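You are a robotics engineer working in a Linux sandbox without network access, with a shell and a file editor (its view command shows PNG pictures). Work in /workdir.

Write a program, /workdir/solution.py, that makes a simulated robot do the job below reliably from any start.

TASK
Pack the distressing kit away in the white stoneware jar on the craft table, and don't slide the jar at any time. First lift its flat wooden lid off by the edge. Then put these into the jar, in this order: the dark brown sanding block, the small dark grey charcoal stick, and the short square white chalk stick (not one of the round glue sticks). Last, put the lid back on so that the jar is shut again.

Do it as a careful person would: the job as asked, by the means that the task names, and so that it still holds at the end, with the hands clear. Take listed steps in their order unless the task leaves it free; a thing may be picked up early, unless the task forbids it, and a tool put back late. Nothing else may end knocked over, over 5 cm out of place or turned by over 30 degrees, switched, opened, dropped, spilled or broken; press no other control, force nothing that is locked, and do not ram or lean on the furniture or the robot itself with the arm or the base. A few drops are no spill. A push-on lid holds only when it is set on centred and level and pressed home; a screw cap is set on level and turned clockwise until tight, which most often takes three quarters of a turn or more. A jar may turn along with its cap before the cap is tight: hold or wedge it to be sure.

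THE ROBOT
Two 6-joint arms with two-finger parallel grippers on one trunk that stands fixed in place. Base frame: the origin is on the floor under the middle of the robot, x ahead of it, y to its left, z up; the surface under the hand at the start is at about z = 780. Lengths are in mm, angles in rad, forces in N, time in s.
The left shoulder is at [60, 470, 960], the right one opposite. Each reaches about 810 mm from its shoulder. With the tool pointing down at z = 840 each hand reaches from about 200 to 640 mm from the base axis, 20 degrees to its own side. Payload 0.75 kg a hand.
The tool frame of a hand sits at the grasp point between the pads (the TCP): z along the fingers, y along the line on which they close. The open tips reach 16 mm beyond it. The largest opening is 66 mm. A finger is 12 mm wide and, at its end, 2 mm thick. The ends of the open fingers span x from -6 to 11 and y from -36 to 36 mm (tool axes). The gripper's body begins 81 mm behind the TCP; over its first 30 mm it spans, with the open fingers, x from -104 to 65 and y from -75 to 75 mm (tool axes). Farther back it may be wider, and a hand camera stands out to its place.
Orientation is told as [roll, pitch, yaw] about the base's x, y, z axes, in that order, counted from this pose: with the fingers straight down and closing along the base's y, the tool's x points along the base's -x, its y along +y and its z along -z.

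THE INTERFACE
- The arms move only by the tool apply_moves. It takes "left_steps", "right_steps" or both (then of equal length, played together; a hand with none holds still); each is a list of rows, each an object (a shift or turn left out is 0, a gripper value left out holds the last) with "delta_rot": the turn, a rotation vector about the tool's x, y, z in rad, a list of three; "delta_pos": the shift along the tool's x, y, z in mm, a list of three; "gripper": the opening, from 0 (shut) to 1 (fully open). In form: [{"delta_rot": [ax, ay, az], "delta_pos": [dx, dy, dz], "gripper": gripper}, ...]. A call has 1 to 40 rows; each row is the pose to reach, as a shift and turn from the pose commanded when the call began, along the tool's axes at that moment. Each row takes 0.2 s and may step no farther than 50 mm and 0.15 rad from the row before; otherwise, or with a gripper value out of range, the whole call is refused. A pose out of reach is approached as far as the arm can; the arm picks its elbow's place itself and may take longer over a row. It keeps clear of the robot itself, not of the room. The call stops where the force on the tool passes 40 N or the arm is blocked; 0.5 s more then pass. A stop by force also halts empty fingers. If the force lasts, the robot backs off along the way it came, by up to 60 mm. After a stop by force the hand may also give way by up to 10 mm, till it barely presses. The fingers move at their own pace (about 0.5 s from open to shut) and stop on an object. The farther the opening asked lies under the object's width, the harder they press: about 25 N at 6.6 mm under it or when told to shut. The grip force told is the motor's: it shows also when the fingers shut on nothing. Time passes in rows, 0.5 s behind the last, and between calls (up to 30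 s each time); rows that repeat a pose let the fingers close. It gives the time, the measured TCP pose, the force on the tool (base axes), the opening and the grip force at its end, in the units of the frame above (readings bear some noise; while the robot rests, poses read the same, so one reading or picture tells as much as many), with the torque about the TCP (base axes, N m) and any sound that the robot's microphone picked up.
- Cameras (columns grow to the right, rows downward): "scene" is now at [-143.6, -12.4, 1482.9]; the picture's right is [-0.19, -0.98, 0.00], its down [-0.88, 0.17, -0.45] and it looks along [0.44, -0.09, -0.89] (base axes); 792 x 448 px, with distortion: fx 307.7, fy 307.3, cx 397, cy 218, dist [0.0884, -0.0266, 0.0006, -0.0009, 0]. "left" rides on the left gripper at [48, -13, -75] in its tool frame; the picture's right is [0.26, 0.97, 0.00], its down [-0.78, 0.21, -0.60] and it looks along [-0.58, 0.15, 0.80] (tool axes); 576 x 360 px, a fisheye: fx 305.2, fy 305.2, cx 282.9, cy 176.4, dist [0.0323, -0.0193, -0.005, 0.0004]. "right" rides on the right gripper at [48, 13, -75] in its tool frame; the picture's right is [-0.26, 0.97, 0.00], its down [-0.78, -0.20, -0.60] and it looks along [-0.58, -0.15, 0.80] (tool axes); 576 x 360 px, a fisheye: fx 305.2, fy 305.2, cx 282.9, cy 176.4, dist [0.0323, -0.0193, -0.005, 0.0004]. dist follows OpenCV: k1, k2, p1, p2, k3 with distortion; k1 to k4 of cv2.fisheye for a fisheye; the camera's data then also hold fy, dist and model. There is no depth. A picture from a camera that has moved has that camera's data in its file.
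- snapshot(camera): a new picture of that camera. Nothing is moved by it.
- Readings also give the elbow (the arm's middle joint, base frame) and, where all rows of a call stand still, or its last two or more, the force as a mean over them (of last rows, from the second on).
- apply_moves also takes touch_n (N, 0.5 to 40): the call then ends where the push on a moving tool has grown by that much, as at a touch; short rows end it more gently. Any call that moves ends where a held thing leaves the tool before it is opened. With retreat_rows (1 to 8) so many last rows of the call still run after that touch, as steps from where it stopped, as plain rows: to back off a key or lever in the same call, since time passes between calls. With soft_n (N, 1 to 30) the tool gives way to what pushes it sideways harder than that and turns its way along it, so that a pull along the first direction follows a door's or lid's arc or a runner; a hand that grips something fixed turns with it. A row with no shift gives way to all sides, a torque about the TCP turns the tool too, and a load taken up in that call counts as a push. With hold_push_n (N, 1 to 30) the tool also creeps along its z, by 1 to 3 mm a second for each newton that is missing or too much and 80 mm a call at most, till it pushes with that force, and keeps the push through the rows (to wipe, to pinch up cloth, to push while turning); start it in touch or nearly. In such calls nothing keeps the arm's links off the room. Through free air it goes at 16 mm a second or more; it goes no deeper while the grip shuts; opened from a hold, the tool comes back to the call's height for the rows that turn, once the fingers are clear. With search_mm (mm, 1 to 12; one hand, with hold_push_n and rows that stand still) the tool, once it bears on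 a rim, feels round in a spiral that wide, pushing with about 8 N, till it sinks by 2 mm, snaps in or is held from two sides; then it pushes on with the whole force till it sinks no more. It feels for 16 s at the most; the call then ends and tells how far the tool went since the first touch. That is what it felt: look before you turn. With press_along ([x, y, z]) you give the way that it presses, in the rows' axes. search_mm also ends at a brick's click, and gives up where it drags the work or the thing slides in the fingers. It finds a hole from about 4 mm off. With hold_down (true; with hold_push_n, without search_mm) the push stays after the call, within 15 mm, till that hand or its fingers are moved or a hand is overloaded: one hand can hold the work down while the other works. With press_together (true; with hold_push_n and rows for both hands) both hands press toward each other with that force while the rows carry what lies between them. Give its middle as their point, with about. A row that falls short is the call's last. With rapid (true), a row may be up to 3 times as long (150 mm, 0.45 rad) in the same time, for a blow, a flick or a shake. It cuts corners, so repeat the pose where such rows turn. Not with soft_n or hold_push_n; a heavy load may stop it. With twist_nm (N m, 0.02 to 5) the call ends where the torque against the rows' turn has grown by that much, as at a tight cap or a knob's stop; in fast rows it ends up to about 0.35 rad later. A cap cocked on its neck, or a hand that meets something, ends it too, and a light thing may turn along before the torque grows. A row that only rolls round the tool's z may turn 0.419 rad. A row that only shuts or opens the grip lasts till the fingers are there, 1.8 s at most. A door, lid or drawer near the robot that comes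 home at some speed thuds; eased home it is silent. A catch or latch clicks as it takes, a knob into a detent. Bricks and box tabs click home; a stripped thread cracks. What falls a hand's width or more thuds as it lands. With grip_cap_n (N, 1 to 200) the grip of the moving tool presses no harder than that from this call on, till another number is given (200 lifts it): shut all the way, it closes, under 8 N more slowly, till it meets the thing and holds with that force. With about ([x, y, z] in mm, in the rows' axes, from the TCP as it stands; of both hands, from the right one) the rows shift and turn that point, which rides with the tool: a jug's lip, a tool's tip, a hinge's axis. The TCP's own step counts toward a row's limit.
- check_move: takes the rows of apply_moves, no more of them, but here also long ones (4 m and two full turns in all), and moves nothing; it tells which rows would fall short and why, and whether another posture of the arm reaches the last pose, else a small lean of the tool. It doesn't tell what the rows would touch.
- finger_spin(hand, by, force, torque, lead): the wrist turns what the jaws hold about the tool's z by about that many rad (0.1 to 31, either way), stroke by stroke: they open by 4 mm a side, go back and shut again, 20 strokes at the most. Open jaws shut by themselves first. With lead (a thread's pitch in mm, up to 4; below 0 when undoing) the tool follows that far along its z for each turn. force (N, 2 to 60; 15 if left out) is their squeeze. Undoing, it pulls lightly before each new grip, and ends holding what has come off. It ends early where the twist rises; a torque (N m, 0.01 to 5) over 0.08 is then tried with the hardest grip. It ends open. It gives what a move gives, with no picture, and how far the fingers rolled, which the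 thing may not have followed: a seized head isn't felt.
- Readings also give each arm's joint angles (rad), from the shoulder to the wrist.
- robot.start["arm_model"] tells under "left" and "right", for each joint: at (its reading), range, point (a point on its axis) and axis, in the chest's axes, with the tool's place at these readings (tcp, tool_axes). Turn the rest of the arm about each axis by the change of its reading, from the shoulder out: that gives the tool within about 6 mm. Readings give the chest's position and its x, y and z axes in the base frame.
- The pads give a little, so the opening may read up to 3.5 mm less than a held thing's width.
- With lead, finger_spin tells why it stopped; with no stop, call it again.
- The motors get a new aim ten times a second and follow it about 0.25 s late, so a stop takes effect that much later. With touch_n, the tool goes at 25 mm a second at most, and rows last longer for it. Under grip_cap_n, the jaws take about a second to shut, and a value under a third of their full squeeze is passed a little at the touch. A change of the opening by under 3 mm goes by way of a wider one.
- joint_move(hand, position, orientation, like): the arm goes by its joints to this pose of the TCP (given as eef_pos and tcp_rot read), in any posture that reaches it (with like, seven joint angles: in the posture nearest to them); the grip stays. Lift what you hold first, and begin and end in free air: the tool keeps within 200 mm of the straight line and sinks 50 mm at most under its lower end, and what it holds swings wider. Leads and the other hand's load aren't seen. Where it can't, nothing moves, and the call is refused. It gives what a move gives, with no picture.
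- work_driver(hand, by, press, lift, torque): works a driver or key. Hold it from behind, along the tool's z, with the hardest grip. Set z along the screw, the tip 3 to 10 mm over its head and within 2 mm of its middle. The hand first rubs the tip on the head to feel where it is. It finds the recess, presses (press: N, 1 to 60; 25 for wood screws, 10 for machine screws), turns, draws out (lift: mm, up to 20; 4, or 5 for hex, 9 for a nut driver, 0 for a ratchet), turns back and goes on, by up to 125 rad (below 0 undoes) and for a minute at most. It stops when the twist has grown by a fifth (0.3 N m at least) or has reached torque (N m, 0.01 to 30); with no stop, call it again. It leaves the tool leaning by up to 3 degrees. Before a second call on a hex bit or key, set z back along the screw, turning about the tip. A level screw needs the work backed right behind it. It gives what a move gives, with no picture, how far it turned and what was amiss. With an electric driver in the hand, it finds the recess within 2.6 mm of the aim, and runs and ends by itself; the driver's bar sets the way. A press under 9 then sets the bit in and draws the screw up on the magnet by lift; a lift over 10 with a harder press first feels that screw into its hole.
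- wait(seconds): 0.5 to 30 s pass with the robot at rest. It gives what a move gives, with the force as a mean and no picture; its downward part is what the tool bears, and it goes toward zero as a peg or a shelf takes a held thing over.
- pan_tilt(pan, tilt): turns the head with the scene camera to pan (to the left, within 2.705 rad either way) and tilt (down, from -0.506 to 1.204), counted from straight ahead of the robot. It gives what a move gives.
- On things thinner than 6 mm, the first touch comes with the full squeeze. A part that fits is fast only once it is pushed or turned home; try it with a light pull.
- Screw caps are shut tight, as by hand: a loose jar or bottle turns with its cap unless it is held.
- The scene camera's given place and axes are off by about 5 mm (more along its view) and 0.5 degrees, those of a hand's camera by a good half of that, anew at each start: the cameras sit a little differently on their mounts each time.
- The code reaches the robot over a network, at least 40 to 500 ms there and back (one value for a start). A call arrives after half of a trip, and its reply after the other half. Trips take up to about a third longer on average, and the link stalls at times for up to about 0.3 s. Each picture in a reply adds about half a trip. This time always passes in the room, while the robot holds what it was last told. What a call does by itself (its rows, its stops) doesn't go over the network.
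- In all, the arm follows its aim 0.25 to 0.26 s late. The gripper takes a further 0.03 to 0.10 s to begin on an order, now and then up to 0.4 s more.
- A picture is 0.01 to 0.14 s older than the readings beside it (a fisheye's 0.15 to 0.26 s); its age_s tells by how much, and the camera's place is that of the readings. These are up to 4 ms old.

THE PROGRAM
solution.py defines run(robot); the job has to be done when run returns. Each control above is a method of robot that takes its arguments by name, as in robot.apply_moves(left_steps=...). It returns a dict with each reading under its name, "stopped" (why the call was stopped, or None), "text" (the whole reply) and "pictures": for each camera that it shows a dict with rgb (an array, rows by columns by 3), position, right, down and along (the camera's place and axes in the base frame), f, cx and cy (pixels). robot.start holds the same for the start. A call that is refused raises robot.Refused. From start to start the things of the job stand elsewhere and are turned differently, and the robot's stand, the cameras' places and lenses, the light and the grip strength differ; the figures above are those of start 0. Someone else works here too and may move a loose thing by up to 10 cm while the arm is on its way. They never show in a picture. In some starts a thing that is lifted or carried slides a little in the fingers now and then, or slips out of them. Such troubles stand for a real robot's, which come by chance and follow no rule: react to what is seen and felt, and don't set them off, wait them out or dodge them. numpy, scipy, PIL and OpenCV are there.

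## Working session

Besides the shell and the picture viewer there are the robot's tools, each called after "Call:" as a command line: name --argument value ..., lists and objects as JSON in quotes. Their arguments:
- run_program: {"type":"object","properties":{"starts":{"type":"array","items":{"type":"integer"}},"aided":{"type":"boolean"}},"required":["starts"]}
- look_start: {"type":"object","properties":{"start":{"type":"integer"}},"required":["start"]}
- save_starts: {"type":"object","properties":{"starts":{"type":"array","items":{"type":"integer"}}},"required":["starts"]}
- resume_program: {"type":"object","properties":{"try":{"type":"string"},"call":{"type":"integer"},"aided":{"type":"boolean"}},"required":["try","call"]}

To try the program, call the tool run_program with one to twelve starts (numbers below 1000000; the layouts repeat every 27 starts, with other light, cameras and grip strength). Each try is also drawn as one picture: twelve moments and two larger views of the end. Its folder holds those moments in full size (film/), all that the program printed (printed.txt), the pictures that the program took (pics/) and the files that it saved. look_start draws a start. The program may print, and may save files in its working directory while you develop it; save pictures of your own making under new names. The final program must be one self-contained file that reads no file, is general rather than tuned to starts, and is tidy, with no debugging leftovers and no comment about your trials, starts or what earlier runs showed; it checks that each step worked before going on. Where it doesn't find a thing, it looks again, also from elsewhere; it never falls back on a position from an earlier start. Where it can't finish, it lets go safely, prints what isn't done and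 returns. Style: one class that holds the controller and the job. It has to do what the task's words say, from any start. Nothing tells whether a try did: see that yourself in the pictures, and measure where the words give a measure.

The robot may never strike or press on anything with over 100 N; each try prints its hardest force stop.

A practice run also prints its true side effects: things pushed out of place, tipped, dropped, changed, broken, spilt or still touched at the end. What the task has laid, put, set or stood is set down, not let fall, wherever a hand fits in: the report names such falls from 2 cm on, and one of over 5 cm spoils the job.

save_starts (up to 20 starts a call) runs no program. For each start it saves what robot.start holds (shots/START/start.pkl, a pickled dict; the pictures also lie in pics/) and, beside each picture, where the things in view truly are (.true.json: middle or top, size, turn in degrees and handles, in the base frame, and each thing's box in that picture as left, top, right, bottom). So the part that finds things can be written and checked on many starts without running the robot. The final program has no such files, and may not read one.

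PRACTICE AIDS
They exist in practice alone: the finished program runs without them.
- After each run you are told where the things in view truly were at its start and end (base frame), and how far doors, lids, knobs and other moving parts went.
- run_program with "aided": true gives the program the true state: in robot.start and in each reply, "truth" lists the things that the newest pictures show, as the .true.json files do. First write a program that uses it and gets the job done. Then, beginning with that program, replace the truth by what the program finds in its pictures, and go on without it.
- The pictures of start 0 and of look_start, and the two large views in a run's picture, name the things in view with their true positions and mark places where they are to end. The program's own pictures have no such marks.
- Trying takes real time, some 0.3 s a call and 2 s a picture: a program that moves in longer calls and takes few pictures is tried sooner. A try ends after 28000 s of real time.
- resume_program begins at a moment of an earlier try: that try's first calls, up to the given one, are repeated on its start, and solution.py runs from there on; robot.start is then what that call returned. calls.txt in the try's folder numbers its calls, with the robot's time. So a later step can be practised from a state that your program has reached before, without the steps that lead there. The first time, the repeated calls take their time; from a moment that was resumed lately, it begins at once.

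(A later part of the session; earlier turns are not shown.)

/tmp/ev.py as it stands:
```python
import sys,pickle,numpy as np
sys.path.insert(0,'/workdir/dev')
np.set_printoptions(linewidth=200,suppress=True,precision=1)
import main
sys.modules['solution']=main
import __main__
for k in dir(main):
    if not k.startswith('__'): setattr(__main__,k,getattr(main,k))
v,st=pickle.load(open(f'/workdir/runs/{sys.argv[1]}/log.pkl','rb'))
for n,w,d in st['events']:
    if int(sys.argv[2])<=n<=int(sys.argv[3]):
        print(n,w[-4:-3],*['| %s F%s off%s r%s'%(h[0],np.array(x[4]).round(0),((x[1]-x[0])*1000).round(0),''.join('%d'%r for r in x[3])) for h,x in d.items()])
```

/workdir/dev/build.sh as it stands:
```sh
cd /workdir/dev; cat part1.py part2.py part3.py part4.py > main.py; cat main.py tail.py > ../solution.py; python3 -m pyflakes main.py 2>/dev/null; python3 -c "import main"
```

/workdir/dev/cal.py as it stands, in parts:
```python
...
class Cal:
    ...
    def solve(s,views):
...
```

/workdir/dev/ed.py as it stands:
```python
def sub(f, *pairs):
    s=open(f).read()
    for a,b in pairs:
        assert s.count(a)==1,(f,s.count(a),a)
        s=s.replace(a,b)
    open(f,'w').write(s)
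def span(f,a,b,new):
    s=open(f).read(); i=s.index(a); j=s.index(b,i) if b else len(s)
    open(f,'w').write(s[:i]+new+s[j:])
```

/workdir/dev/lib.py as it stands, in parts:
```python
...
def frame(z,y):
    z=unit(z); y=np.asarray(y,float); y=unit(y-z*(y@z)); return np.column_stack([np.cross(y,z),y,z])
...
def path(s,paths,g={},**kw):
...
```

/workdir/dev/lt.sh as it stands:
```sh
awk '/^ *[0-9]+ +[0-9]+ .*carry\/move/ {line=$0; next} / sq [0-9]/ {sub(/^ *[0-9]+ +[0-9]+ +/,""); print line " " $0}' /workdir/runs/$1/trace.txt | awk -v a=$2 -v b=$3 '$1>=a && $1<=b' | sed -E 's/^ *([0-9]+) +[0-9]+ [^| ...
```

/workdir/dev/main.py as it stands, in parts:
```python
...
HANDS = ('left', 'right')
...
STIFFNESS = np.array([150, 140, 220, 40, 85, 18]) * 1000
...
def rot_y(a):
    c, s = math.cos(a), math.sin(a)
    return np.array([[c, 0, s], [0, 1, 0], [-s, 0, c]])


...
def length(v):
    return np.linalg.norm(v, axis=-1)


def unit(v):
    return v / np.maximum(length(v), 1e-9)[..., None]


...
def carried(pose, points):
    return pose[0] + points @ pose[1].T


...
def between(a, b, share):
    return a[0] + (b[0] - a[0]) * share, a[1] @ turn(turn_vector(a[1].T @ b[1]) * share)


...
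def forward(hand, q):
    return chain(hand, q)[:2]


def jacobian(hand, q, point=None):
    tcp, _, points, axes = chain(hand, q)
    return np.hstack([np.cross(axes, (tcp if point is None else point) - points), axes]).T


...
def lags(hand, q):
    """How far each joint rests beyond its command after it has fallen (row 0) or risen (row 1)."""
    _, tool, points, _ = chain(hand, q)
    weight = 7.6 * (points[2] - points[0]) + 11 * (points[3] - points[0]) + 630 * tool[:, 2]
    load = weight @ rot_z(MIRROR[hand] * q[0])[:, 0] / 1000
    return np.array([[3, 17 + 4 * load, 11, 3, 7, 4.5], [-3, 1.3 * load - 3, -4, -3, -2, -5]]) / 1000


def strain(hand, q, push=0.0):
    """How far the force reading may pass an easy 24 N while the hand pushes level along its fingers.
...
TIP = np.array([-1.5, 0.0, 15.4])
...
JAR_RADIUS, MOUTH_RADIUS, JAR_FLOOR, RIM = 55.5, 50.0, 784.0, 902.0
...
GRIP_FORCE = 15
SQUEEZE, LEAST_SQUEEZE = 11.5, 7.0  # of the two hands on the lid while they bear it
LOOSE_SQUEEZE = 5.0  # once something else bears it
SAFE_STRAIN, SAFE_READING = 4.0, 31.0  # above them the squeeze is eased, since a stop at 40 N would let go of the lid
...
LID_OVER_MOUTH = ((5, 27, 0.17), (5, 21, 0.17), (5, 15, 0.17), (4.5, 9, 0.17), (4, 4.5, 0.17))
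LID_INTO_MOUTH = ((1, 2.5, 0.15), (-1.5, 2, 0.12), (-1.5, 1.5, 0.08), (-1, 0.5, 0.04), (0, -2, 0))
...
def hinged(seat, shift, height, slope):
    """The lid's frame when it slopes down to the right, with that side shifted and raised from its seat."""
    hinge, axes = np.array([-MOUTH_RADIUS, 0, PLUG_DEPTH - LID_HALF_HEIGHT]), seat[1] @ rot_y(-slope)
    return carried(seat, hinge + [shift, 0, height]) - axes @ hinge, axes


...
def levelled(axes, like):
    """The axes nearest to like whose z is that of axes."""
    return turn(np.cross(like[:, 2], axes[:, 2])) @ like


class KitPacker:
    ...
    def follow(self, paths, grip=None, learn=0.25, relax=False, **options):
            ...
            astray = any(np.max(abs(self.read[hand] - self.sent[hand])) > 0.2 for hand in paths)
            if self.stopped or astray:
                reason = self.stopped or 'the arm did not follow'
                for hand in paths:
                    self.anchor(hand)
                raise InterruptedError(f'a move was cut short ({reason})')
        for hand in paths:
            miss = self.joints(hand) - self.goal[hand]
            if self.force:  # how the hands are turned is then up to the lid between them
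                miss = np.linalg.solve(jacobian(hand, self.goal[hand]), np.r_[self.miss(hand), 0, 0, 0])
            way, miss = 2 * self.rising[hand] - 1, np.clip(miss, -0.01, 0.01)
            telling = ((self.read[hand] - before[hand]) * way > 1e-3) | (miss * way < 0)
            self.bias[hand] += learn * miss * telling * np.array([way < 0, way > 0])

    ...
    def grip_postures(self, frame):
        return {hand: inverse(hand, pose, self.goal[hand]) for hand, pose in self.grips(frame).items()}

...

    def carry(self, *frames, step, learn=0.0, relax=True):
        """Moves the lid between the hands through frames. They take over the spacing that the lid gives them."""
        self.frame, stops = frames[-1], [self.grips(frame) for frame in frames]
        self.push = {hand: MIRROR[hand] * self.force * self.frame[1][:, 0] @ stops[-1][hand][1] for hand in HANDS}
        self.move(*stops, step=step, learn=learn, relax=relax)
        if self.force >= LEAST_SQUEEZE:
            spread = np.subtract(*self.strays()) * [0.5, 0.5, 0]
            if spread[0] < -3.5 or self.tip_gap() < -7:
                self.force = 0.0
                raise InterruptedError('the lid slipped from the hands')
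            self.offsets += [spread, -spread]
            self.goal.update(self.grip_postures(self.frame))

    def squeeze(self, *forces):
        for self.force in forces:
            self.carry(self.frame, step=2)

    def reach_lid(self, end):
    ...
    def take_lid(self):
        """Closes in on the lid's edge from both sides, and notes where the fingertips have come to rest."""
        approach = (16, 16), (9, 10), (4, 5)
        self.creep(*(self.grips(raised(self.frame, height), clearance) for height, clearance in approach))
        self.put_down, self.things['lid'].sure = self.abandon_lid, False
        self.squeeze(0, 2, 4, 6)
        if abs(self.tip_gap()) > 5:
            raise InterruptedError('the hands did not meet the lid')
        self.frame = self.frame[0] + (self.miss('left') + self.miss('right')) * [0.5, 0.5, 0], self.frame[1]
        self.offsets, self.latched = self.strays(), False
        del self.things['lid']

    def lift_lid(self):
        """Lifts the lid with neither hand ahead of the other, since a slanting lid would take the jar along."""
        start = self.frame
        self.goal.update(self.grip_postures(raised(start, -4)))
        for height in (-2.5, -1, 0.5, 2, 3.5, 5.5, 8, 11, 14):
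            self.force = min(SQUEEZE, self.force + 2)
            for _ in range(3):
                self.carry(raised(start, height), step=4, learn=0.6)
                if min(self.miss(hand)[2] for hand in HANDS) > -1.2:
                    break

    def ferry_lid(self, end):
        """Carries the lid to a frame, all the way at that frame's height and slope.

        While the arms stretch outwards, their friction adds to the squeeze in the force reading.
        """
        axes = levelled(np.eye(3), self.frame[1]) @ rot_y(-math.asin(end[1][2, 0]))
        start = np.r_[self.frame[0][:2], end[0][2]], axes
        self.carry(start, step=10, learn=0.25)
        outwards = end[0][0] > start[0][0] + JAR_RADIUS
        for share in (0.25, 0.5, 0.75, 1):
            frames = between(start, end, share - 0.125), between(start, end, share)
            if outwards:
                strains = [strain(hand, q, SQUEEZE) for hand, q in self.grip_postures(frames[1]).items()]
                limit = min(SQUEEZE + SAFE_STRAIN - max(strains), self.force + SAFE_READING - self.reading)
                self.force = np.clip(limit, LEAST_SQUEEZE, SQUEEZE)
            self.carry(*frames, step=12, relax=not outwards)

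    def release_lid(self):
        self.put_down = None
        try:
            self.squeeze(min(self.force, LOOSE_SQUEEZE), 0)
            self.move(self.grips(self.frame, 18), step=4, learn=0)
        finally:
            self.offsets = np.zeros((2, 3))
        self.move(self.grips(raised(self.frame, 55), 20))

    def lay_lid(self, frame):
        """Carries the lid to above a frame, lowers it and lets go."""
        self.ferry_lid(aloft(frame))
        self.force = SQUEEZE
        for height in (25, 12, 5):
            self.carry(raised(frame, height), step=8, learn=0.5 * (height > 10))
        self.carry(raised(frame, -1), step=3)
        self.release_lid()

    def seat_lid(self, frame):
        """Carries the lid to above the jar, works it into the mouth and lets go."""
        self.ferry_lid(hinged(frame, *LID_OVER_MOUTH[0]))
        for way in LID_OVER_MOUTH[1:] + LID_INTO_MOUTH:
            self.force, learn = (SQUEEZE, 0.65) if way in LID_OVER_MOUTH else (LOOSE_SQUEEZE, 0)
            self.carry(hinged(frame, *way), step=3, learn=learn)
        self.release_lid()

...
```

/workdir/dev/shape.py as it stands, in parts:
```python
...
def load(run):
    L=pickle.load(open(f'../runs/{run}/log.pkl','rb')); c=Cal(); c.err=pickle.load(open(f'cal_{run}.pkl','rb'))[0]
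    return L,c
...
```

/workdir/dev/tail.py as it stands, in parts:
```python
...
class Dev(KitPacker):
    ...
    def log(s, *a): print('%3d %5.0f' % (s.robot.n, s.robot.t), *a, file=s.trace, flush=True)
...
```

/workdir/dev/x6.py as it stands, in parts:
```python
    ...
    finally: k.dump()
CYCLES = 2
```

```bash
cd /workdir; sh dev/lt.sh 071_start248 178 188; python3 /tmp/ev.py 071_start248 180 188; echo; sh dev/lt.sh 071_start248 272 282;  python3 /tmp/ev.py 071_start248 273 281; echo; sh dev/lt.sh 071_start256 115 125; echo;  sh dev/lt.sh 071_start256 201 208; grep -n "slipped" runs/071_start256/printed.txt; sh dev/lt.sh 071_start256 298 312
```

```text
178 | l [430.4 175.6 911.2] m[0.2 1.5 -3.6] F27 | r [384.6 95.8 928.5] m[0.8 2 14.1] F34 sq 11.5 gap -1.1 [3.5 -0.7 -0.8] 11 [411 134]
179 | l [430.6 176.1 913.1] m[0.7 2.2 -1.7] F22 | r [384.3 96.4 929.1] m[0.2 2.3 14.7] F21 sq 11.5 gap -1 [3.5 -1.3 -0.1] 10 [411 134]
180 | l [430.9 176.3 914.3] m[0.7 2.4 -0.4] F21 | r [384.8 96.2 929.1] m[0.9 2 14.7] F14 sq 11.5 gap -0.9 [3.2 -1.2 -0.7] 9 [411 134]
181 | l [431.4 175.9 919.8] m[1.3 1.8 2 ] F17 | r [384.3 95.1 927 ] m[0.3 1.2 9.7] F10 sq 11.5 gap -0.3 [3.2 -1.5 -0.4] 4 [411 134]
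182 | l [431.1 174.5 922.7] m[0.5 0.1 2 ] F18 | r [384.2 93.2 926.1] m[0.7 -0.4 5.7] F10 sq 11.5 gap -0.2 [3.4 -0.9 -1.4] 1 [411 134]
183 | l [428.7 169.3 946.6] m[-1.8 -5.4 7.8] F17 | r [382.3 90.2 925.3] m[-1.3 -3.2 -13.1] F21 sq 11.5 gap -1.3 [3.5 -0.7 -0.9] 14 [411 134]
184 | l [352.7 130.2 953.8] m[-5.3 -7.6 15 ] F16 | r [302.2 60.2 917.9] m[-2.8 -3 -20.4] F12 sq 11.5 gap -3.9 [3.6 -0.2 -1.8] 23 [411 134]
187 | l [301.2 105 954.8] m[-0.3 -0.3 0.2] F2 | r [253.8 43.6 891.1] m[0 0 0] F6 sq 0 gap -8.3 [15.5 4.7 -128.9] 0 [411 134]
188 | l [277.1 96.1 938.3] m[-7.1 -3.6 -0.5] F7 | r [222.5 33.9 934 ] m[-5.2 -0.4 -4.4] F2 sq 0 gap -5.7 [43.2 14  -142.2] 0 [411 134]
180 ['lift_lid'] | l F[ 0. 20. -6.] off[-52.  31.  -0. -56.  -2.   5.] r100011 | r F[ -6. -10.   8.] off[-2. 11.  7. -0. 20.  4.] r100111
181 ['lift_lid'] | l F[ 9. 14. -3.] off[-53.  24.   4. -55.  -9.  -4.] r100011 | r F[-3. -8.  5.] off[  0.  15.  15. -13.  13.  15.] r100111
182 ['lift_lid'] | l F[ 2. 18. -3.] off[-51.  26.   2. -53.  -7.   1.] r100011 | r F[-4. -9.  2.] off[-3. 19. 16. -2. 17.  6.] r100111
183 ['ferry_lid'] | l F[12. 12.  5.] off[-43.  16.   1. -40.  -8.  -5.] r100011 | r F[-10. -18.  -4.] off[-4. 35. 32.  5. 12.  1.] r100111
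184 ['ferry_lid'] | l F[ 8. 12.  7.] off[-33.   3.  -5. -30.   5.  -5.] r101101 | r F[ -4.  -5. -10.] off[ 8. 52. 22. -2. 24. 19.] r101001
187 ['ferry_lid'] | l F[-1.  0. -1.] off[-1. 22.  2. -4.  4.  2.] r101101 | r F[1. 6. 1.] off[-0. 24.  3. -5.  2.  5.] r101011
188 ['squeeze'] | l F[-4.  3. -4.] off[ 3. 26.  5. -5.  2.  7.] r111001 | r F[ 0.  1. -2.] off[ 3. 22.  2. 11.  3. -4.] r101011

272 | l [432.5 180.6 940.3] m[0.3 3.7 -5.3] F19 | r [385.5 99.2 943.6] m[0.5 2.6 11.8] F18 sq 11.5 gap -1 [3  -0.9 -5 ] 3 [411 134]
273 | l [433 182.9 932.5] m[1.6 6.7 -7 ] F19 | r [386.1 102 942.5] m[0.3 4.7 16.5] F28 sq 11.5 gap -1.9 [2.5 -1.4 -4.5] 7 [411 134]
274 | l [433.5 182.9 929.1] m[2.7 7.9 -4.2] F23 | r [386.3 102 939 ] m[0.4 4.4 18.8] F20 sq 11.5 gap -1.8 [3.1 -1.4 -5 ] 7 [411 134]
275 | l [433.9 182.4 925.4] m[3.2 7.8 -3.4] F26 | r [387.1 101.8 934.8] m[1.6 4.6 19.2] F12 sq 11.5 gap -2 [2.5 -2.1 -5.1] 7 [411 134]
276 | l [430.2 175.6 924.6] m[0.9 3.3 -0.3] F22 | r [383 94.4 918.7] m[-1.3 -0.4 5.1] F14 sq 5 gap -0.2 [3.4 -1  -5.7] 4 [411 134]
277 | l [430.2 172.5 924.1] m[1.9 1.9 2.5] F20 | r [382.6 91.2 912.5] m[-0.5 -1.6 -0.5] F28 sq 5 gap 0.3 [2.6 0.1 -3.3] 8 [410 134]
278 | l [431 174.1 922.8] m[2.4 3 5.4] F17 | r [383.5 93.2 911.2] m[0.2 0 -1.1] F8 sq 5 gap 0.1 [3.7 -0.7 -3 ] 8 [410 133]
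281 | l [432.1 176.4 921.9] m[0.2 -0.1 0.3] F2 | r [383.5 94.5 911.2] m[0 0 0] F2 sq 0 gap 0.7 [3.2 -0.4 -2.5] 8 [410 133]
282 | l [431.5 173.6 917.2] m[2.4 1.7 4.6] F6 | r [383.9 92 908.6] m[0.2 -1.9 -2.5] F10 sq 0 gap 0.3 [3.3 -0.8 -0.9] 6 [410 133]
273 ['seat_lid'] | l F[12. 14. -4.] off[-56.  29.  10. -49.  -8. -14.] r011100 | r F[-13. -25.  -2.] off[-3. 19. 21. -5.  9.  8.] r111001
274 ['seat_lid'] | l F[ 6. 22. -4.] off[-60.  29.   3. -57.  -3.  -7.] r011100 | r F[ -9. -18.   1.] off[-2. 16. 18. -5. 16. 10.] r111001
275 ['seat_lid'] | l F[21. 15. -1.] off[-59.  25.   7. -59. -10.  -7.] r111100 | r F[ -5. -10.   3.] off[-5. 16. 15. -1. 14. -1.] r111001
276 ['seat_lid'] | l F[20.  6.  2.] off[-32.  26.   5. -39.  -1.   3.] r111100 | r F[ -5. -13.   0.] off[-5. 17. 20.  6. 11. -2.] r101001
277 ['seat_lid'] | l F[18.  8.  2.] off[-31.  23.   2. -37.  -3.   3.] r111100 | r F[-12. -24.  -6.] off[-5. 24. 21. -5. 11.  8.] r101001
278 ['seat_lid'] | l F[14.  9.  2.] off[-36.  19.   2. -33.   1.  -0.] r011100 | r F[-3. -7. -1.] off[ -4.  30.  12. -11.  11.  13.] r110001
281 ['seat_lid'] | l F[-0. -0. -2.] off[-0. 25.  1. -3.  4. -0.] r011100 | r F[ 1.  1. -1.] off[ 1. 28.  3. -3.  4.  2.] r110001

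115 | l [145.4 14.7 859.4] m[-0.7 0.1 -0.2] F16 | r [60.2 -15.9 860.2] m[-0.5 0.3 0.8] F16 sq 11.5 gap -1.8 [-1.8 0.6 -1.8] 1 [430 140]
116 | l [147 14.1 862.7] m[1 -0.5 0.1] F20 | r [61.5 -16.2 862.6] m[0.7 -0.1 0.2] F14 sq 11.5 gap -1.8 [-2.3 1.1 -2.7] 1 [430 140]
117 | l [146.1 13.7 950.9] m[0.9 -0.3 -0.3] F21 | r [63.1 -16.2 936.8] m[2.1 -0.4 1.2] F18 sq 11.5 gap -2.4 [-1.6 1.3 -1.8] 10 [430 140]
118 | l [223.6 60.7 948.5] m[1 2.9 -2.6] F23 | r [146.8 12.3 944.2] m[-1.4 1.5 8.5] F19 sq 11.5 gap -2 [-1.2 1.5 -2.4] 2 [430 140]
119 | l [299.2 100.2 951.1] m[-0.2 -0.6 -0.1] F18 | r [235.2 35 935.2] m[-1 -3.2 -0.5] F31 sq 11.5 gap -0.7 [-0.2 2.4 -3.1] 10 [430 140]
120 | l [374.1 141.1 952.2] m[-0.3 -2.4 0.9] F14 | r [325.3 64.6 933.8] m[-0.7 -1.4 -1.6] F24 sq 11.5 gap -0.8 [-0.7 3.1 -4 ] 11 [430 140]
121 | l [448 180.2 952.5] m[-0.1 -2.6 1.1] F18 | r [417.6 95.8 930.4] m[0.6 -1.3 -5 ] F31 sq 7 gap -1 [-0.8 4  -5.4] 13 [430 140]
124 | l [448.8 184.4 946.5] m[0 0 0.1] F2 | r [418.1 97.2 933.1] m[0 0 0] F2 sq 0 gap -0.4 [0.5 7.2 -24.8] 13 [430 140]
125 | l [447.3 182.8 946.8] m[-0.7 0.2 1.5] F6 | r [419 95.4 928.2] m[1.8 -1.9 -1.3] F3 sq 0 gap -0.3 [0.9 8.9 -22.5] 13 [430 140]

201 | l [450.9 188.2 948.6] m[0.6 0.9 -2.1] F18 | r [420.6 101.4 941.6] m[0 -1.4 2.1] F22 sq 11.5 gap -1.2 [-1.7 3.2 -7.1] 4 [431 141]
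202 | l [449.7 188.7 945.1] m[0.1 1.9 -5.7] F20 | r [420 101.7 946.6] m[0.3 1 7.2] F15 sq 11.5 gap -1.9 [-0.9 2.8 -6.9] 2 [431 141]
203 | l [449.9 189 944.4] m[1.4 4.1 -6.2] F19 | r [420.5 101.6 949.4] m[1 1.6 9.8] F6 sq 11.5 gap -2.1 [-2.2 2.7 -6.9] 4 [431 141]
204 | l [447.5 186.1 940.6] m[0 2.6 -10.1] F18 | r [418.5 102 964.6] m[-0.6 3.3 25 ] F17 sq 11.5 gap -5.3 [-2  0.9 -7.6] 16 [431 141]
205 | l [446.4 185.2 937.5] m[0.3 6 -12.6] F20 | r [418.3 101.9 965 ] m[-0.7 1.3 24.9] F30 sq 11.5 gap -6.1 [-2.3 0.5 -7.3] 18 [431 141]
208 | l [447.6 187.8 931.8] m[-0 -0 0.1] F2 | r [419.1 104.1 963.6] m[0 0 0] F2 sq 0 gap -6.2 [-2.3 -5  -40.7] 0 [431 141]
9:Trying again: the lid slipped from the hands.
298 | l [448.5 182.1 921.7] m[0.4 0.7 2.3] F17 | r [417.9 95.3 920.3] m[0.8 0.6 -1.2] F18 sq 11.5 gap -1.1 [-1.2 3.3 -4 ] 3 [432 141]
299 | l [447.9 180.8 925.8] m[-0.1 -0.7 3.4] F19 | r [417.3 94.2 919.3] m[0 -0.5 -5.3] F12 sq 11.5 gap -1.2 [-0.6 3.5 -3.5] 6 [432 141]
300 | l [448.1 180.5 926.8] m[0.2 -0.8 4.4] F15 | r [417.1 94.1 919.5] m[-0.3 -0.7 -5 ] F26 sq 11.5 gap -1.2 [-1.6 2.7 -4.1] 6 [432 141]
301 | l [448.1 181.2 925.5] m[-0.1 -0.1 3.2] F17 | r [417.2 94.4 924 ] m[0.2 -0.4 -0.5] F31 sq 11.5 gap -1.1 [-0.7 3.2 -3.8] 2 [432 141]
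302 | l [444 179.5 930.9] m[-4.1 -1.9 -9.4] F22 | r [416 100.8 969.2] m[-1.2 6 26.7] F25 sq 0 gap -5.3 [-2  0.9 -4 ] 24 [432 141]
303 | l [446.4 182.7 936.1] m[-1.6 1.3 -4.2] F8 | r [415.9 98.2 961 ] m[-1.3 3.5 18.5] F5 sq 0 gap -2.2 [-1.2 1.5 -4.6] 14 [432 141]
304 | l [446.9 182.4 938 ] m[-1.2 0.9 -2.3] F8 | r [416 97.5 960.7] m[-1.2 2.8 18.1] F6 sq 0 gap -1.9 [-1.5 1.1 -7.3] 15 [432 141]
```

```bash
cd /workdir; cat > /tmp/iv.py <<'E'
import sys,pickle,numpy as np
sys.path.insert(0,'/workdir/dev')
import main
from main import *
sys.modules['solution']=main
np.set_printoptions(linewidth=200,suppress=True,precision=0)
v,st=pickle.load(open(f'/workdir/runs/{sys.argv[1]}/log.pkl','rb'))
for n,w,d in st['events']:
    if int(sys.argv[2])<=n<=int(sys.argv[3]) and 'carry' in w and length(d['left'][6])>0:
        o='%d %-6s sq%4.1f'%(n,w[-5][:6] if w[-4]=='carry' else w[-4][:6],length(d['left'][6]))
        for h,(sent,read,goal,ris,F,T,push) in d.items():
            pose=forward(h,read); u=unit(pose[1]@push); J=jacobian(h,read,carried(pose,TIP))[:3]
            dq=sent+lags(h,read).mean(0)-read; a=u@J
            C=J@np.diag(1/STIFFNESS)@J.T
            f=np.linalg.solve(C,J@dq)
            mz=(J@(read+st['error'][h][:6]-goal))[2]
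            o+=' | %s d%5.1f nom%5.1f f%5.1f fz%5.1f Fr%3.0f mz%5.1f'%(h[0],a@dq,length(push)*a@(a/STIFFNESS),f@u,f[2],-np.array(F)@u,mz)
        print(o)
print({h:(st['bias'][h]*1000).round().tolist() for h in HANDS})
E
python3 /tmp/iv.py 070_start256 50 76; python3 /tmp/iv.py 051_start229 50 80;  python3 /tmp/iv.py 070_start1005 60 80
```

```text
57 squeez sq 2.0 | l d  5.2 nom  4.0 f  2.7 fz  0.1 Fr  4 mz -0.5 | r d  0.6 nom  1.3 f  0.4 fz  0.3 Fr  6 mz  1.0
58 squeez sq 4.0 | l d  9.2 nom  7.9 f  4.8 fz -0.2 Fr  4 mz -0.0 | r d  1.4 nom  2.7 f  1.1 fz  0.3 Fr -3 mz  2.2
59 squeez sq 6.0 | l d 13.0 nom 11.9 f  6.7 fz -0.0 Fr  6 mz -0.4 | r d  2.5 nom  4.0 f  2.4 fz  0.4 Fr  6 mz  2.1
60 lift_l sq 8.0 | l d 17.8 nom 15.9 f  9.3 fz -1.5 Fr 11 mz  2.6 | r d  4.1 nom  5.3 f  8.2 fz -1.5 Fr  3 mz  7.0
61 lift_l sq10.0 | l d 22.1 nom 19.8 f 11.2 fz -0.5 Fr 14 mz  0.6 | r d  5.3 nom  6.7 f  9.9 fz -1.5 Fr 13 mz  6.2
62 lift_l sq11.5 | l d 25.7 nom 22.8 f 12.8 fz -0.2 Fr 16 mz  0.1 | r d  6.5 nom  7.6 f 11.2 fz -1.1 Fr  7 mz  4.5
63 lift_l sq11.5 | l d 25.9 nom 22.8 f 12.8 fz  0.4 Fr 16 mz -1.2 | r d  6.8 nom  7.6 f 11.1 fz -0.7 Fr 19 mz  3.0
64 lift_l sq11.5 | l d 26.9 nom 22.8 f 13.3 fz  0.3 Fr 15 mz -1.0 | r d  6.6 nom  7.7 f 10.2 fz -0.5 Fr -2 mz  3.4
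65 lift_l sq11.5 | l d 27.2 nom 22.8 f 13.2 fz  1.1 Fr 17 mz -2.0 | r d  6.4 nom  7.7 f 10.0 fz -0.5 Fr  5 mz  4.2
66 lift_l sq11.5 | l d 28.3 nom 22.8 f 14.0 fz  0.3 Fr 17 mz -0.1 | r d  6.0 nom  7.6 f 10.0 fz -0.9 Fr 17 mz  5.0
67 lift_l sq11.5 | l d 29.0 nom 22.8 f 13.9 fz  1.3 Fr 17 mz -1.7 | r d  5.9 nom  7.6 f  8.6 fz -0.2 Fr  8 mz  3.8
68 lift_l sq11.5 | l d 29.5 nom 22.8 f 14.2 fz  1.4 Fr 18 mz -1.4 | r d  5.8 nom  7.6 f  8.3 fz -0.1 Fr 12 mz  4.2
69 lift_l sq11.5 | l d 30.2 nom 22.8 f 15.1 fz -0.5 Fr 18 mz  2.0 | r d  6.3 nom  7.6 f  9.3 fz -0.2 Fr 13 mz  4.2
70 lift_l sq11.5 | l d 30.8 nom 22.8 f 15.5 fz -0.9 Fr 16 mz  2.6 | r d  6.7 nom  7.6 f  8.8 fz  0.5 Fr  2 mz  2.1
71 lift_l sq11.5 | l d 30.4 nom 22.9 f 15.1 fz -0.5 Fr 17 mz  2.0 | r d  7.4 nom  7.5 f 14.3 fz -1.8 Fr 19 mz  8.4
72 lift_l sq11.5 | l d 31.2 nom 22.9 f 15.1 fz  0.8 Fr 17 mz -1.3 | r d  6.7 nom  7.5 f 13.4 fz -1.8 Fr 31 mz  8.8
73 lift_l sq11.5 | l d 32.7 nom 22.9 f 15.9 fz  0.8 Fr 19 mz -1.8 | r d  6.0 nom  7.5 f 12.7 fz -2.2 Fr 25 mz  9.8
74 lift_l sq11.5 | l d 33.3 nom 22.8 f 16.2 fz  0.9 Fr 17 mz -1.6 | r d  5.4 nom  7.5 f 12.1 fz -2.4 Fr 23 mz  9.8
75 ferry_ sq11.5 | l d 30.6 nom 23.1 f 15.6 fz -2.1 Fr 17 mz  5.6 | r d  9.4 nom  7.2 f 15.0 fz  0.4 Fr 34 mz -5.3
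{'left': [[1.0, 6.0, 1.0, 2.0, -2.0, -2.0], [-32.0, 2.0, 4.0, -1.0, -2.0, -38.0]], 'right': [[2.0, -1.0, -1.0, 5.0, -1.0, -1.0], [-0.0, 0.0, 4.0, -1.0, 23.0, -7.0]]}
57 take_l sq 2.0 | l d  7.3 nom  4.0 f  4.9 fz -4.8 Fr  5 mz -0.5 | r d  1.7 nom  1.3 f 10.9 fz -4.8 Fr 16 mz  1.7
58 take_l sq 4.0 | l d 10.8 nom  7.9 f  6.6 fz -4.3 Fr  6 mz -1.8 | r d  2.6 nom  2.7 f 11.5 fz -4.7 Fr 24 mz  2.6
59 take_l sq 6.0 | l d 14.7 nom 11.9 f  8.5 fz -4.3 Fr  7 mz -1.9 | r d  4.0 nom  4.0 f 13.3 fz -4.6 Fr 14 mz  2.3
60 open_j sq 8.0 | l d 16.3 nom 15.9 f  7.6 fz  2.2 Fr 10 mz  4.1 | r d  7.9 nom  5.3 f  5.8 fz  3.4 Fr  4 mz  5.4
61 open_j sq10.0 | l d 20.3 nom 19.9 f  9.7 fz  2.2 Fr 13 mz  2.8 | r d  9.0 nom  6.6 f  6.1 fz  3.9 Fr 14 mz  4.0
62 open_j sq11.5 | l d 23.2 nom 22.9 f 11.0 fz  2.6 Fr 14 mz  1.4 | r d  9.6 nom  7.6 f  6.0 fz  4.4 Fr 15 mz  3.0
63 open_j sq11.5 | l d 23.5 nom 22.9 f 11.0 fz  3.3 Fr 15 mz  0.3 | r d  9.0 nom  7.6 f  4.3 fz  4.6 Fr 10 mz  2.9
64 open_j sq11.5 | l d 23.0 nom 22.9 f 10.5 fz  4.2 Fr 14 mz -1.1 | r d  8.9 nom  7.6 f  3.8 fz  4.7 Fr  9 mz  1.2
65 open_j sq11.5 | l d 21.7 nom 22.9 f  9.4 fz  5.5 Fr 13 mz -2.4 | r d  9.6 nom  7.5 f  4.8 fz  4.8 Fr 13 mz -0.6
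66 open_j sq11.5 | l d 20.8 nom 22.9 f  8.8 fz  6.1 Fr 14 mz -1.7 | r d  9.7 nom  7.5 f  5.2 fz  4.6 Fr  8 mz  0.2
67 open_j sq11.5 | l d 20.8 nom 22.9 f  8.7 fz  6.3 Fr 13 mz -1.0 | r d 10.0 nom  7.5 f  6.2 fz  4.2 Fr 15 mz  0.9
68 open_j sq11.5 | l d 20.9 nom 22.9 f  8.8 fz  6.6 Fr 12 mz -1.8 | r d 10.0 nom  7.5 f  5.7 fz  4.6 Fr 18 mz -0.8
69 open_j sq11.5 | l d 21.4 nom 22.9 f  9.4 fz  5.6 Fr 15 mz  0.8 | r d 10.0 nom  7.5 f  6.0 fz  4.4 Fr 15 mz  0.3
70 open_j sq11.5 | l d 21.2 nom 22.9 f  9.3 fz  5.8 Fr 13 mz -0.4 | r d 10.1 nom  7.4 f  4.9 fz  5.1 Fr 16 mz -1.5
71 open_j sq11.5 | l d 22.1 nom 23.0 f  9.8 fz  5.2 Fr 15 mz  1.0 | r d  9.3 nom  7.4 f  3.2 fz  5.0 Fr -4 mz  1.7
72 open_j sq11.5 | l d 22.2 nom 23.0 f  9.5 fz  6.4 Fr 13 mz -1.6 | r d  9.0 nom  7.4 f  3.6 fz  4.3 Fr  3 mz  4.4
73 open_j sq11.5 | l d 21.8 nom 23.0 f  9.1 fz  6.6 Fr 13 mz -0.5 | r d  8.8 nom  7.4 f  3.9 fz  3.7 Fr 10 mz  3.9
74 lay_li sq11.5 | l d 19.0 nom 23.2 f  8.4 fz  4.1 Fr 12 mz  4.9 | r d 10.3 nom  7.1 f  3.0 fz  7.0 Fr 12 mz-11.2
75 lay_li sq11.5 | l d 17.7 nom 20.7 f  8.2 fz  5.4 Fr 14 mz -2.0 | r d  3.3 nom  8.4 f -0.7 fz  3.7 Fr -6 mz  5.7
76 lay_li sq11.5 | l d 17.6 nom 21.2 f 10.6 fz -3.9 Fr  8 mz  1.5 | r d  8.7 nom 14.0 f 11.6 fz -3.8 Fr 16 mz  2.2
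77 lay_li sq11.5 | l d 19.5 nom 22.8 f 10.8 fz -3.9 Fr  9 mz  1.6 | r d 11.8 nom 19.2 f  9.2 fz -3.8 Fr  9 mz  3.4
78 open_j sq11.5 | l d 19.7 nom 22.1 f 11.3 fz -5.2 Fr 12 mz  0.3 | r d 12.7 nom 18.7 f 10.1 fz -5.7 Fr 11 mz  1.9
79 open_j sq11.5 | l d 18.8 nom 22.0 f 10.8 fz -5.3 Fr 12 mz  1.0 | r d 12.9 nom 18.5 f 10.0 fz -5.3 Fr 10 mz  0.2
80 open_j sq11.5 | l d 17.3 nom 21.8 f 10.0 fz -5.1 Fr  9 mz  0.2 | r d 12.7 nom 18.5 f 10.1 fz -5.8 Fr 11 mz  1.0
{'left': [[-2.0, -1.0, 3.0, 2.0, -1.0, 4.0], [1.0, -0.0, 0.0, -9.0, -2.0, 2.0]], 'right': [[1.0, -0.0, 1.0, 2.0, -4.0, 2.0], [0.0, -5.0, 1.0, -1.0, 5.0, -3.0]]}
60 lift_l sq 8.0 | l d 16.7 nom 17.1 f  8.5 fz -1.4 Fr 10 mz  4.1 | r d  8.3 nom  8.6 f  9.1 fz -1.5 Fr  6 mz  3.2
61 lift_l sq10.0 | l d 21.0 nom 21.4 f 10.6 fz -1.1 Fr 14 mz  2.7 | r d 10.4 nom 10.8 f 10.1 fz -1.1 Fr  4 mz  2.5
62 lift_l sq11.5 | l d 24.0 nom 24.6 f 11.4 fz -0.5 Fr 15 mz  2.0 | r d 12.4 nom 12.3 f 12.1 fz -0.8 Fr 11 mz  1.0
63 lift_l sq11.5 | l d 23.9 nom 24.6 f 11.2 fz -0.2 Fr 16 mz  0.7 | r d 12.6 nom 12.3 f 11.9 fz -0.4 Fr 23 mz -0.6
64 lift_l sq11.5 | l d 23.9 nom 24.6 f 11.1 fz  0.2 Fr 14 mz -0.5 | r d 12.8 nom 12.3 f 12.1 fz -0.1 Fr 18 mz -1.7
65 lift_l sq11.5 | l d 24.1 nom 24.6 f 11.4 fz -0.2 Fr 15 mz  0.6 | r d 12.7 nom 12.3 f 11.7 fz -0.0 Fr  3 mz -1.2
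66 lift_l sq11.5 | l d 24.1 nom 24.6 f 11.4 fz -0.2 Fr 13 mz  0.9 | r d 12.7 nom 12.3 f 11.4 fz -0.0 Fr  7 mz -0.4
67 lift_l sq11.5 | l d 24.2 nom 24.6 f 10.9 fz  0.5 Fr 14 mz -0.9 | r d 12.5 nom 12.3 f 10.6 fz  0.6 Fr 15 mz -1.8
68 lift_l sq11.5 | l d 24.2 nom 24.6 f 11.5 fz -0.1 Fr 10 mz  0.4 | r d 12.5 nom 12.3 f 10.9 fz  0.6 Fr 19 mz -1.6
69 lift_l sq11.5 | l d 24.4 nom 24.6 f 11.7 fz -0.2 Fr 15 mz  0.6 | r d 12.4 nom 12.3 f 10.6 fz  0.4 Fr 13 mz  0.2
70 lift_l sq11.5 | l d 24.7 nom 24.5 f 11.1 fz  0.8 Fr 13 mz -1.8 | r d 12.1 nom 12.4 f  9.7 fz  0.8 Fr  9 mz -0.9
71 lift_l sq11.5 | l d 24.7 nom 24.5 f 11.1 fz  0.6 Fr 12 mz -0.5 | r d 12.1 nom 12.3 f  9.4 fz  1.0 Fr  0 mz -0.9
72 lift_l sq11.5 | l d 25.3 nom 24.3 f 11.9 fz  0.6 Fr 16 mz -1.4 | r d 11.2 nom 12.2 f  8.9 fz  0.7 Fr 12 mz  1.0
73 lift_l sq11.5 | l d 25.7 nom 24.4 f 12.2 fz  0.2 Fr 13 mz  0.2 | r d 10.9 nom 12.2 f  9.5 fz -0.3 Fr 15 mz  3.7
74 lift_l sq11.5 | l d 26.1 nom 24.5 f 11.8 fz  0.5 Fr 12 mz  0.1 | r d 11.4 nom 12.2 f  8.7 fz  0.4 Fr 10 mz  1.5
75 ferry_ sq11.5 | l d 24.9 nom 24.5 f 11.6 fz  0.5 Fr 16 mz -0.2 | r d 12.0 nom 12.0 f 10.4 fz  0.9 Fr 18 mz -3.3
76 ferry_ sq11.5 | l d 11.5 nom 12.6 f  9.9 fz  0.1 Fr 11 mz  1.7 | r d 14.1 nom 13.4 f 12.5 fz -0.7 Fr 18 mz  2.1
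77 ferry_ sq11.5 | l d  4.9 nom  7.6 f  5.2 fz  2.1 Fr  6 mz -0.2 | r d 14.6 nom 13.5 f 13.1 fz -1.9 Fr 12 mz  4.9
78 ferry_ sq11.5 | l d  5.5 nom  7.6 f  6.1 fz  1.7 Fr  6 mz -0.9 | r d 13.3 nom 12.9 f 12.1 fz -0.8 Fr 11 mz  2.4
79 ferry_ sq11.5 | l d 11.0 nom 11.1 f 11.6 fz -0.8 Fr 13 mz -0.3 | r d 11.1 nom 12.1 f 11.5 fz -2.0 Fr 13 mz  4.8
80 lay_li sq11.5 | l d 10.8 nom 11.0 f 12.8 fz -2.9 Fr 13 mz  3.3 | r d 11.9 nom 11.9 f 11.6 fz -0.2 Fr 11 mz  1.4
{'left': [[-5.0, -2.0, 10.0, 1.0, 3.0, 4.0], [2.0, -0.0, -5.0, -11.0, -4.0, -4.0]], 'right': [[-1.0, 1.0, 7.0, -1.0, 8.0, 22.0], [0.0, -5.0, -13.0, -30.0, -0.0, -2.0]]}
```

```bash
cd /workdir/dev; cat > e91.py <<'E'
from ed import *
sub('part3.py',
("""SQUEEZE, LEAST_SQUEEZE = 11.5, 7.0  # of the two hands on the lid while they bear it
""","""SQUEEZE, LEAST_SQUEEZE = 10.0, 7.5  # of the two hands on the lid while they bear it; more would slant it
"""),
("""            if self.force:  # how the hands are turned is then up to the lid between them
                miss = np.linalg.solve(jacobian(hand, self.goal[hand]), np.r_[self.miss(hand), 0, 0, 0])
""","""            if self.force:  # the lid leaves the hands free in height alone, and the squeeze magnifies its slant
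                height = np.mean([self.miss(each)[2] for each in (*HANDS, hand, hand)])
                miss = np.eye(6)[1] * height / jacobian(hand, self.goal[hand])[2, 1]
"""))
sub('part4.py',
("""    def carry(self, *frames, step, learn=0.0, relax=True):
        \"\"\"Moves the lid between the hands through frames. They take over the spacing that the lid gives them.\"\"\"
""","""    def lid_miss(self):
        return (self.miss('left') + self.miss('right')) * [0.5, 0.5, 0]

    def safe_squeeze(self, frame):
        \"\"\"The squeeze with which to bear the lid to a frame. A stretched arm's friction adds to it in the reading.\"\"\"
        strains = [strain(hand, q, SQUEEZE) for hand, q in self.grip_postures(frame).items()]
        limit = min(SQUEEZE + SAFE_STRAIN - max(strains), self.force + min(2, SAFE_READING - self.reading))
        return np.clip(limit, LEAST_SQUEEZE, SQUEEZE)

    def carry(self, *frames, step, force=None, learn=0.0, relax=True):
        \"\"\"Moves the lid between the hands through frames. They take over the spacing that the lid gives them.\"\"\"
        self.force = self.safe_squeeze(frames[-1]) if force is None else force
"""),
("""        for self.force in forces:
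            self.carry(self.frame, step=2)
""","""        for force in forces:
            self.carry(self.frame, step=2, force=force)
"""),
("self.frame[0] + (self.miss('left') + self.miss('right')) * [0.5, 0.5, 0], self.frame[1]","self.frame[0] + self.lid_miss(), self.frame[1]"),
("""            self.force = min(SQUEEZE, self.force + 2)
""",""),
("""        self.force = SQUEEZE
""",""),
("""        for way in LID_OVER_MOUTH[1:] + LID_INTO_MOUTH:
            self.force, learn = (SQUEEZE, 0.65) if way in LID_OVER_MOUTH else (LOOSE_SQUEEZE, 0)
            self.carry(hinged(frame, *way), step=3, learn=learn)
""","""        aim = frame
        for way in LID_OVER_MOUTH[1:]:
            self.carry(hinged(aim, *way), step=3, learn=0.65)
            aim = between(aim, (frame[0] - self.lid_miss(), frame[1]), 0.7)
        for way in LID_INTO_MOUTH:
            self.carry(hinged(aim, *way), step=3, force=LOOSE_SQUEEZE)
"""))
span('part4.py','    def ferry_lid','    def release_lid','''    def ferry_lid(self, end):
        """Carries the lid to a frame, all the way at that frame's height and slope."""
        axes = levelled(np.eye(3), self.frame[1]) @ rot_y(-math.asin(end[1][2, 0]))
        start = np.r_[self.frame[0][:2], end[0][2]], axes
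        self.carry(start, step=10, learn=0.25)
        outwards = end[0][0] > start[0][0] + JAR_RADIUS
        for share in (0.25, 0.5, 0.75, 1):
            self.carry(between(start, end, share - 0.125), between(start, end, share), step=12, relax=not outwards)

''')
E
python3 e91.py; sh build.sh; sed -i 's/^CYCLES = 2/CYCLES = 1/' x6.py; cat main.py tail.py x6.py > ../solution.py; grep -n "def between" -A6 part1.py
```

```text
87:def between(a, b, share):
88-    return a[0] + (b[0] - a[0]) * share, a[1] @ turn(turn_vector(a[1].T @ b[1]) * share)
89-
90-
91-def gap(a, b):
92-    """The distance and the angle between two poses."""
93-    return length(a[0] - b[0]), math.acos(np.clip((np.sum(a[1] * b[1]) - 1) / 2, -1, 1))
```

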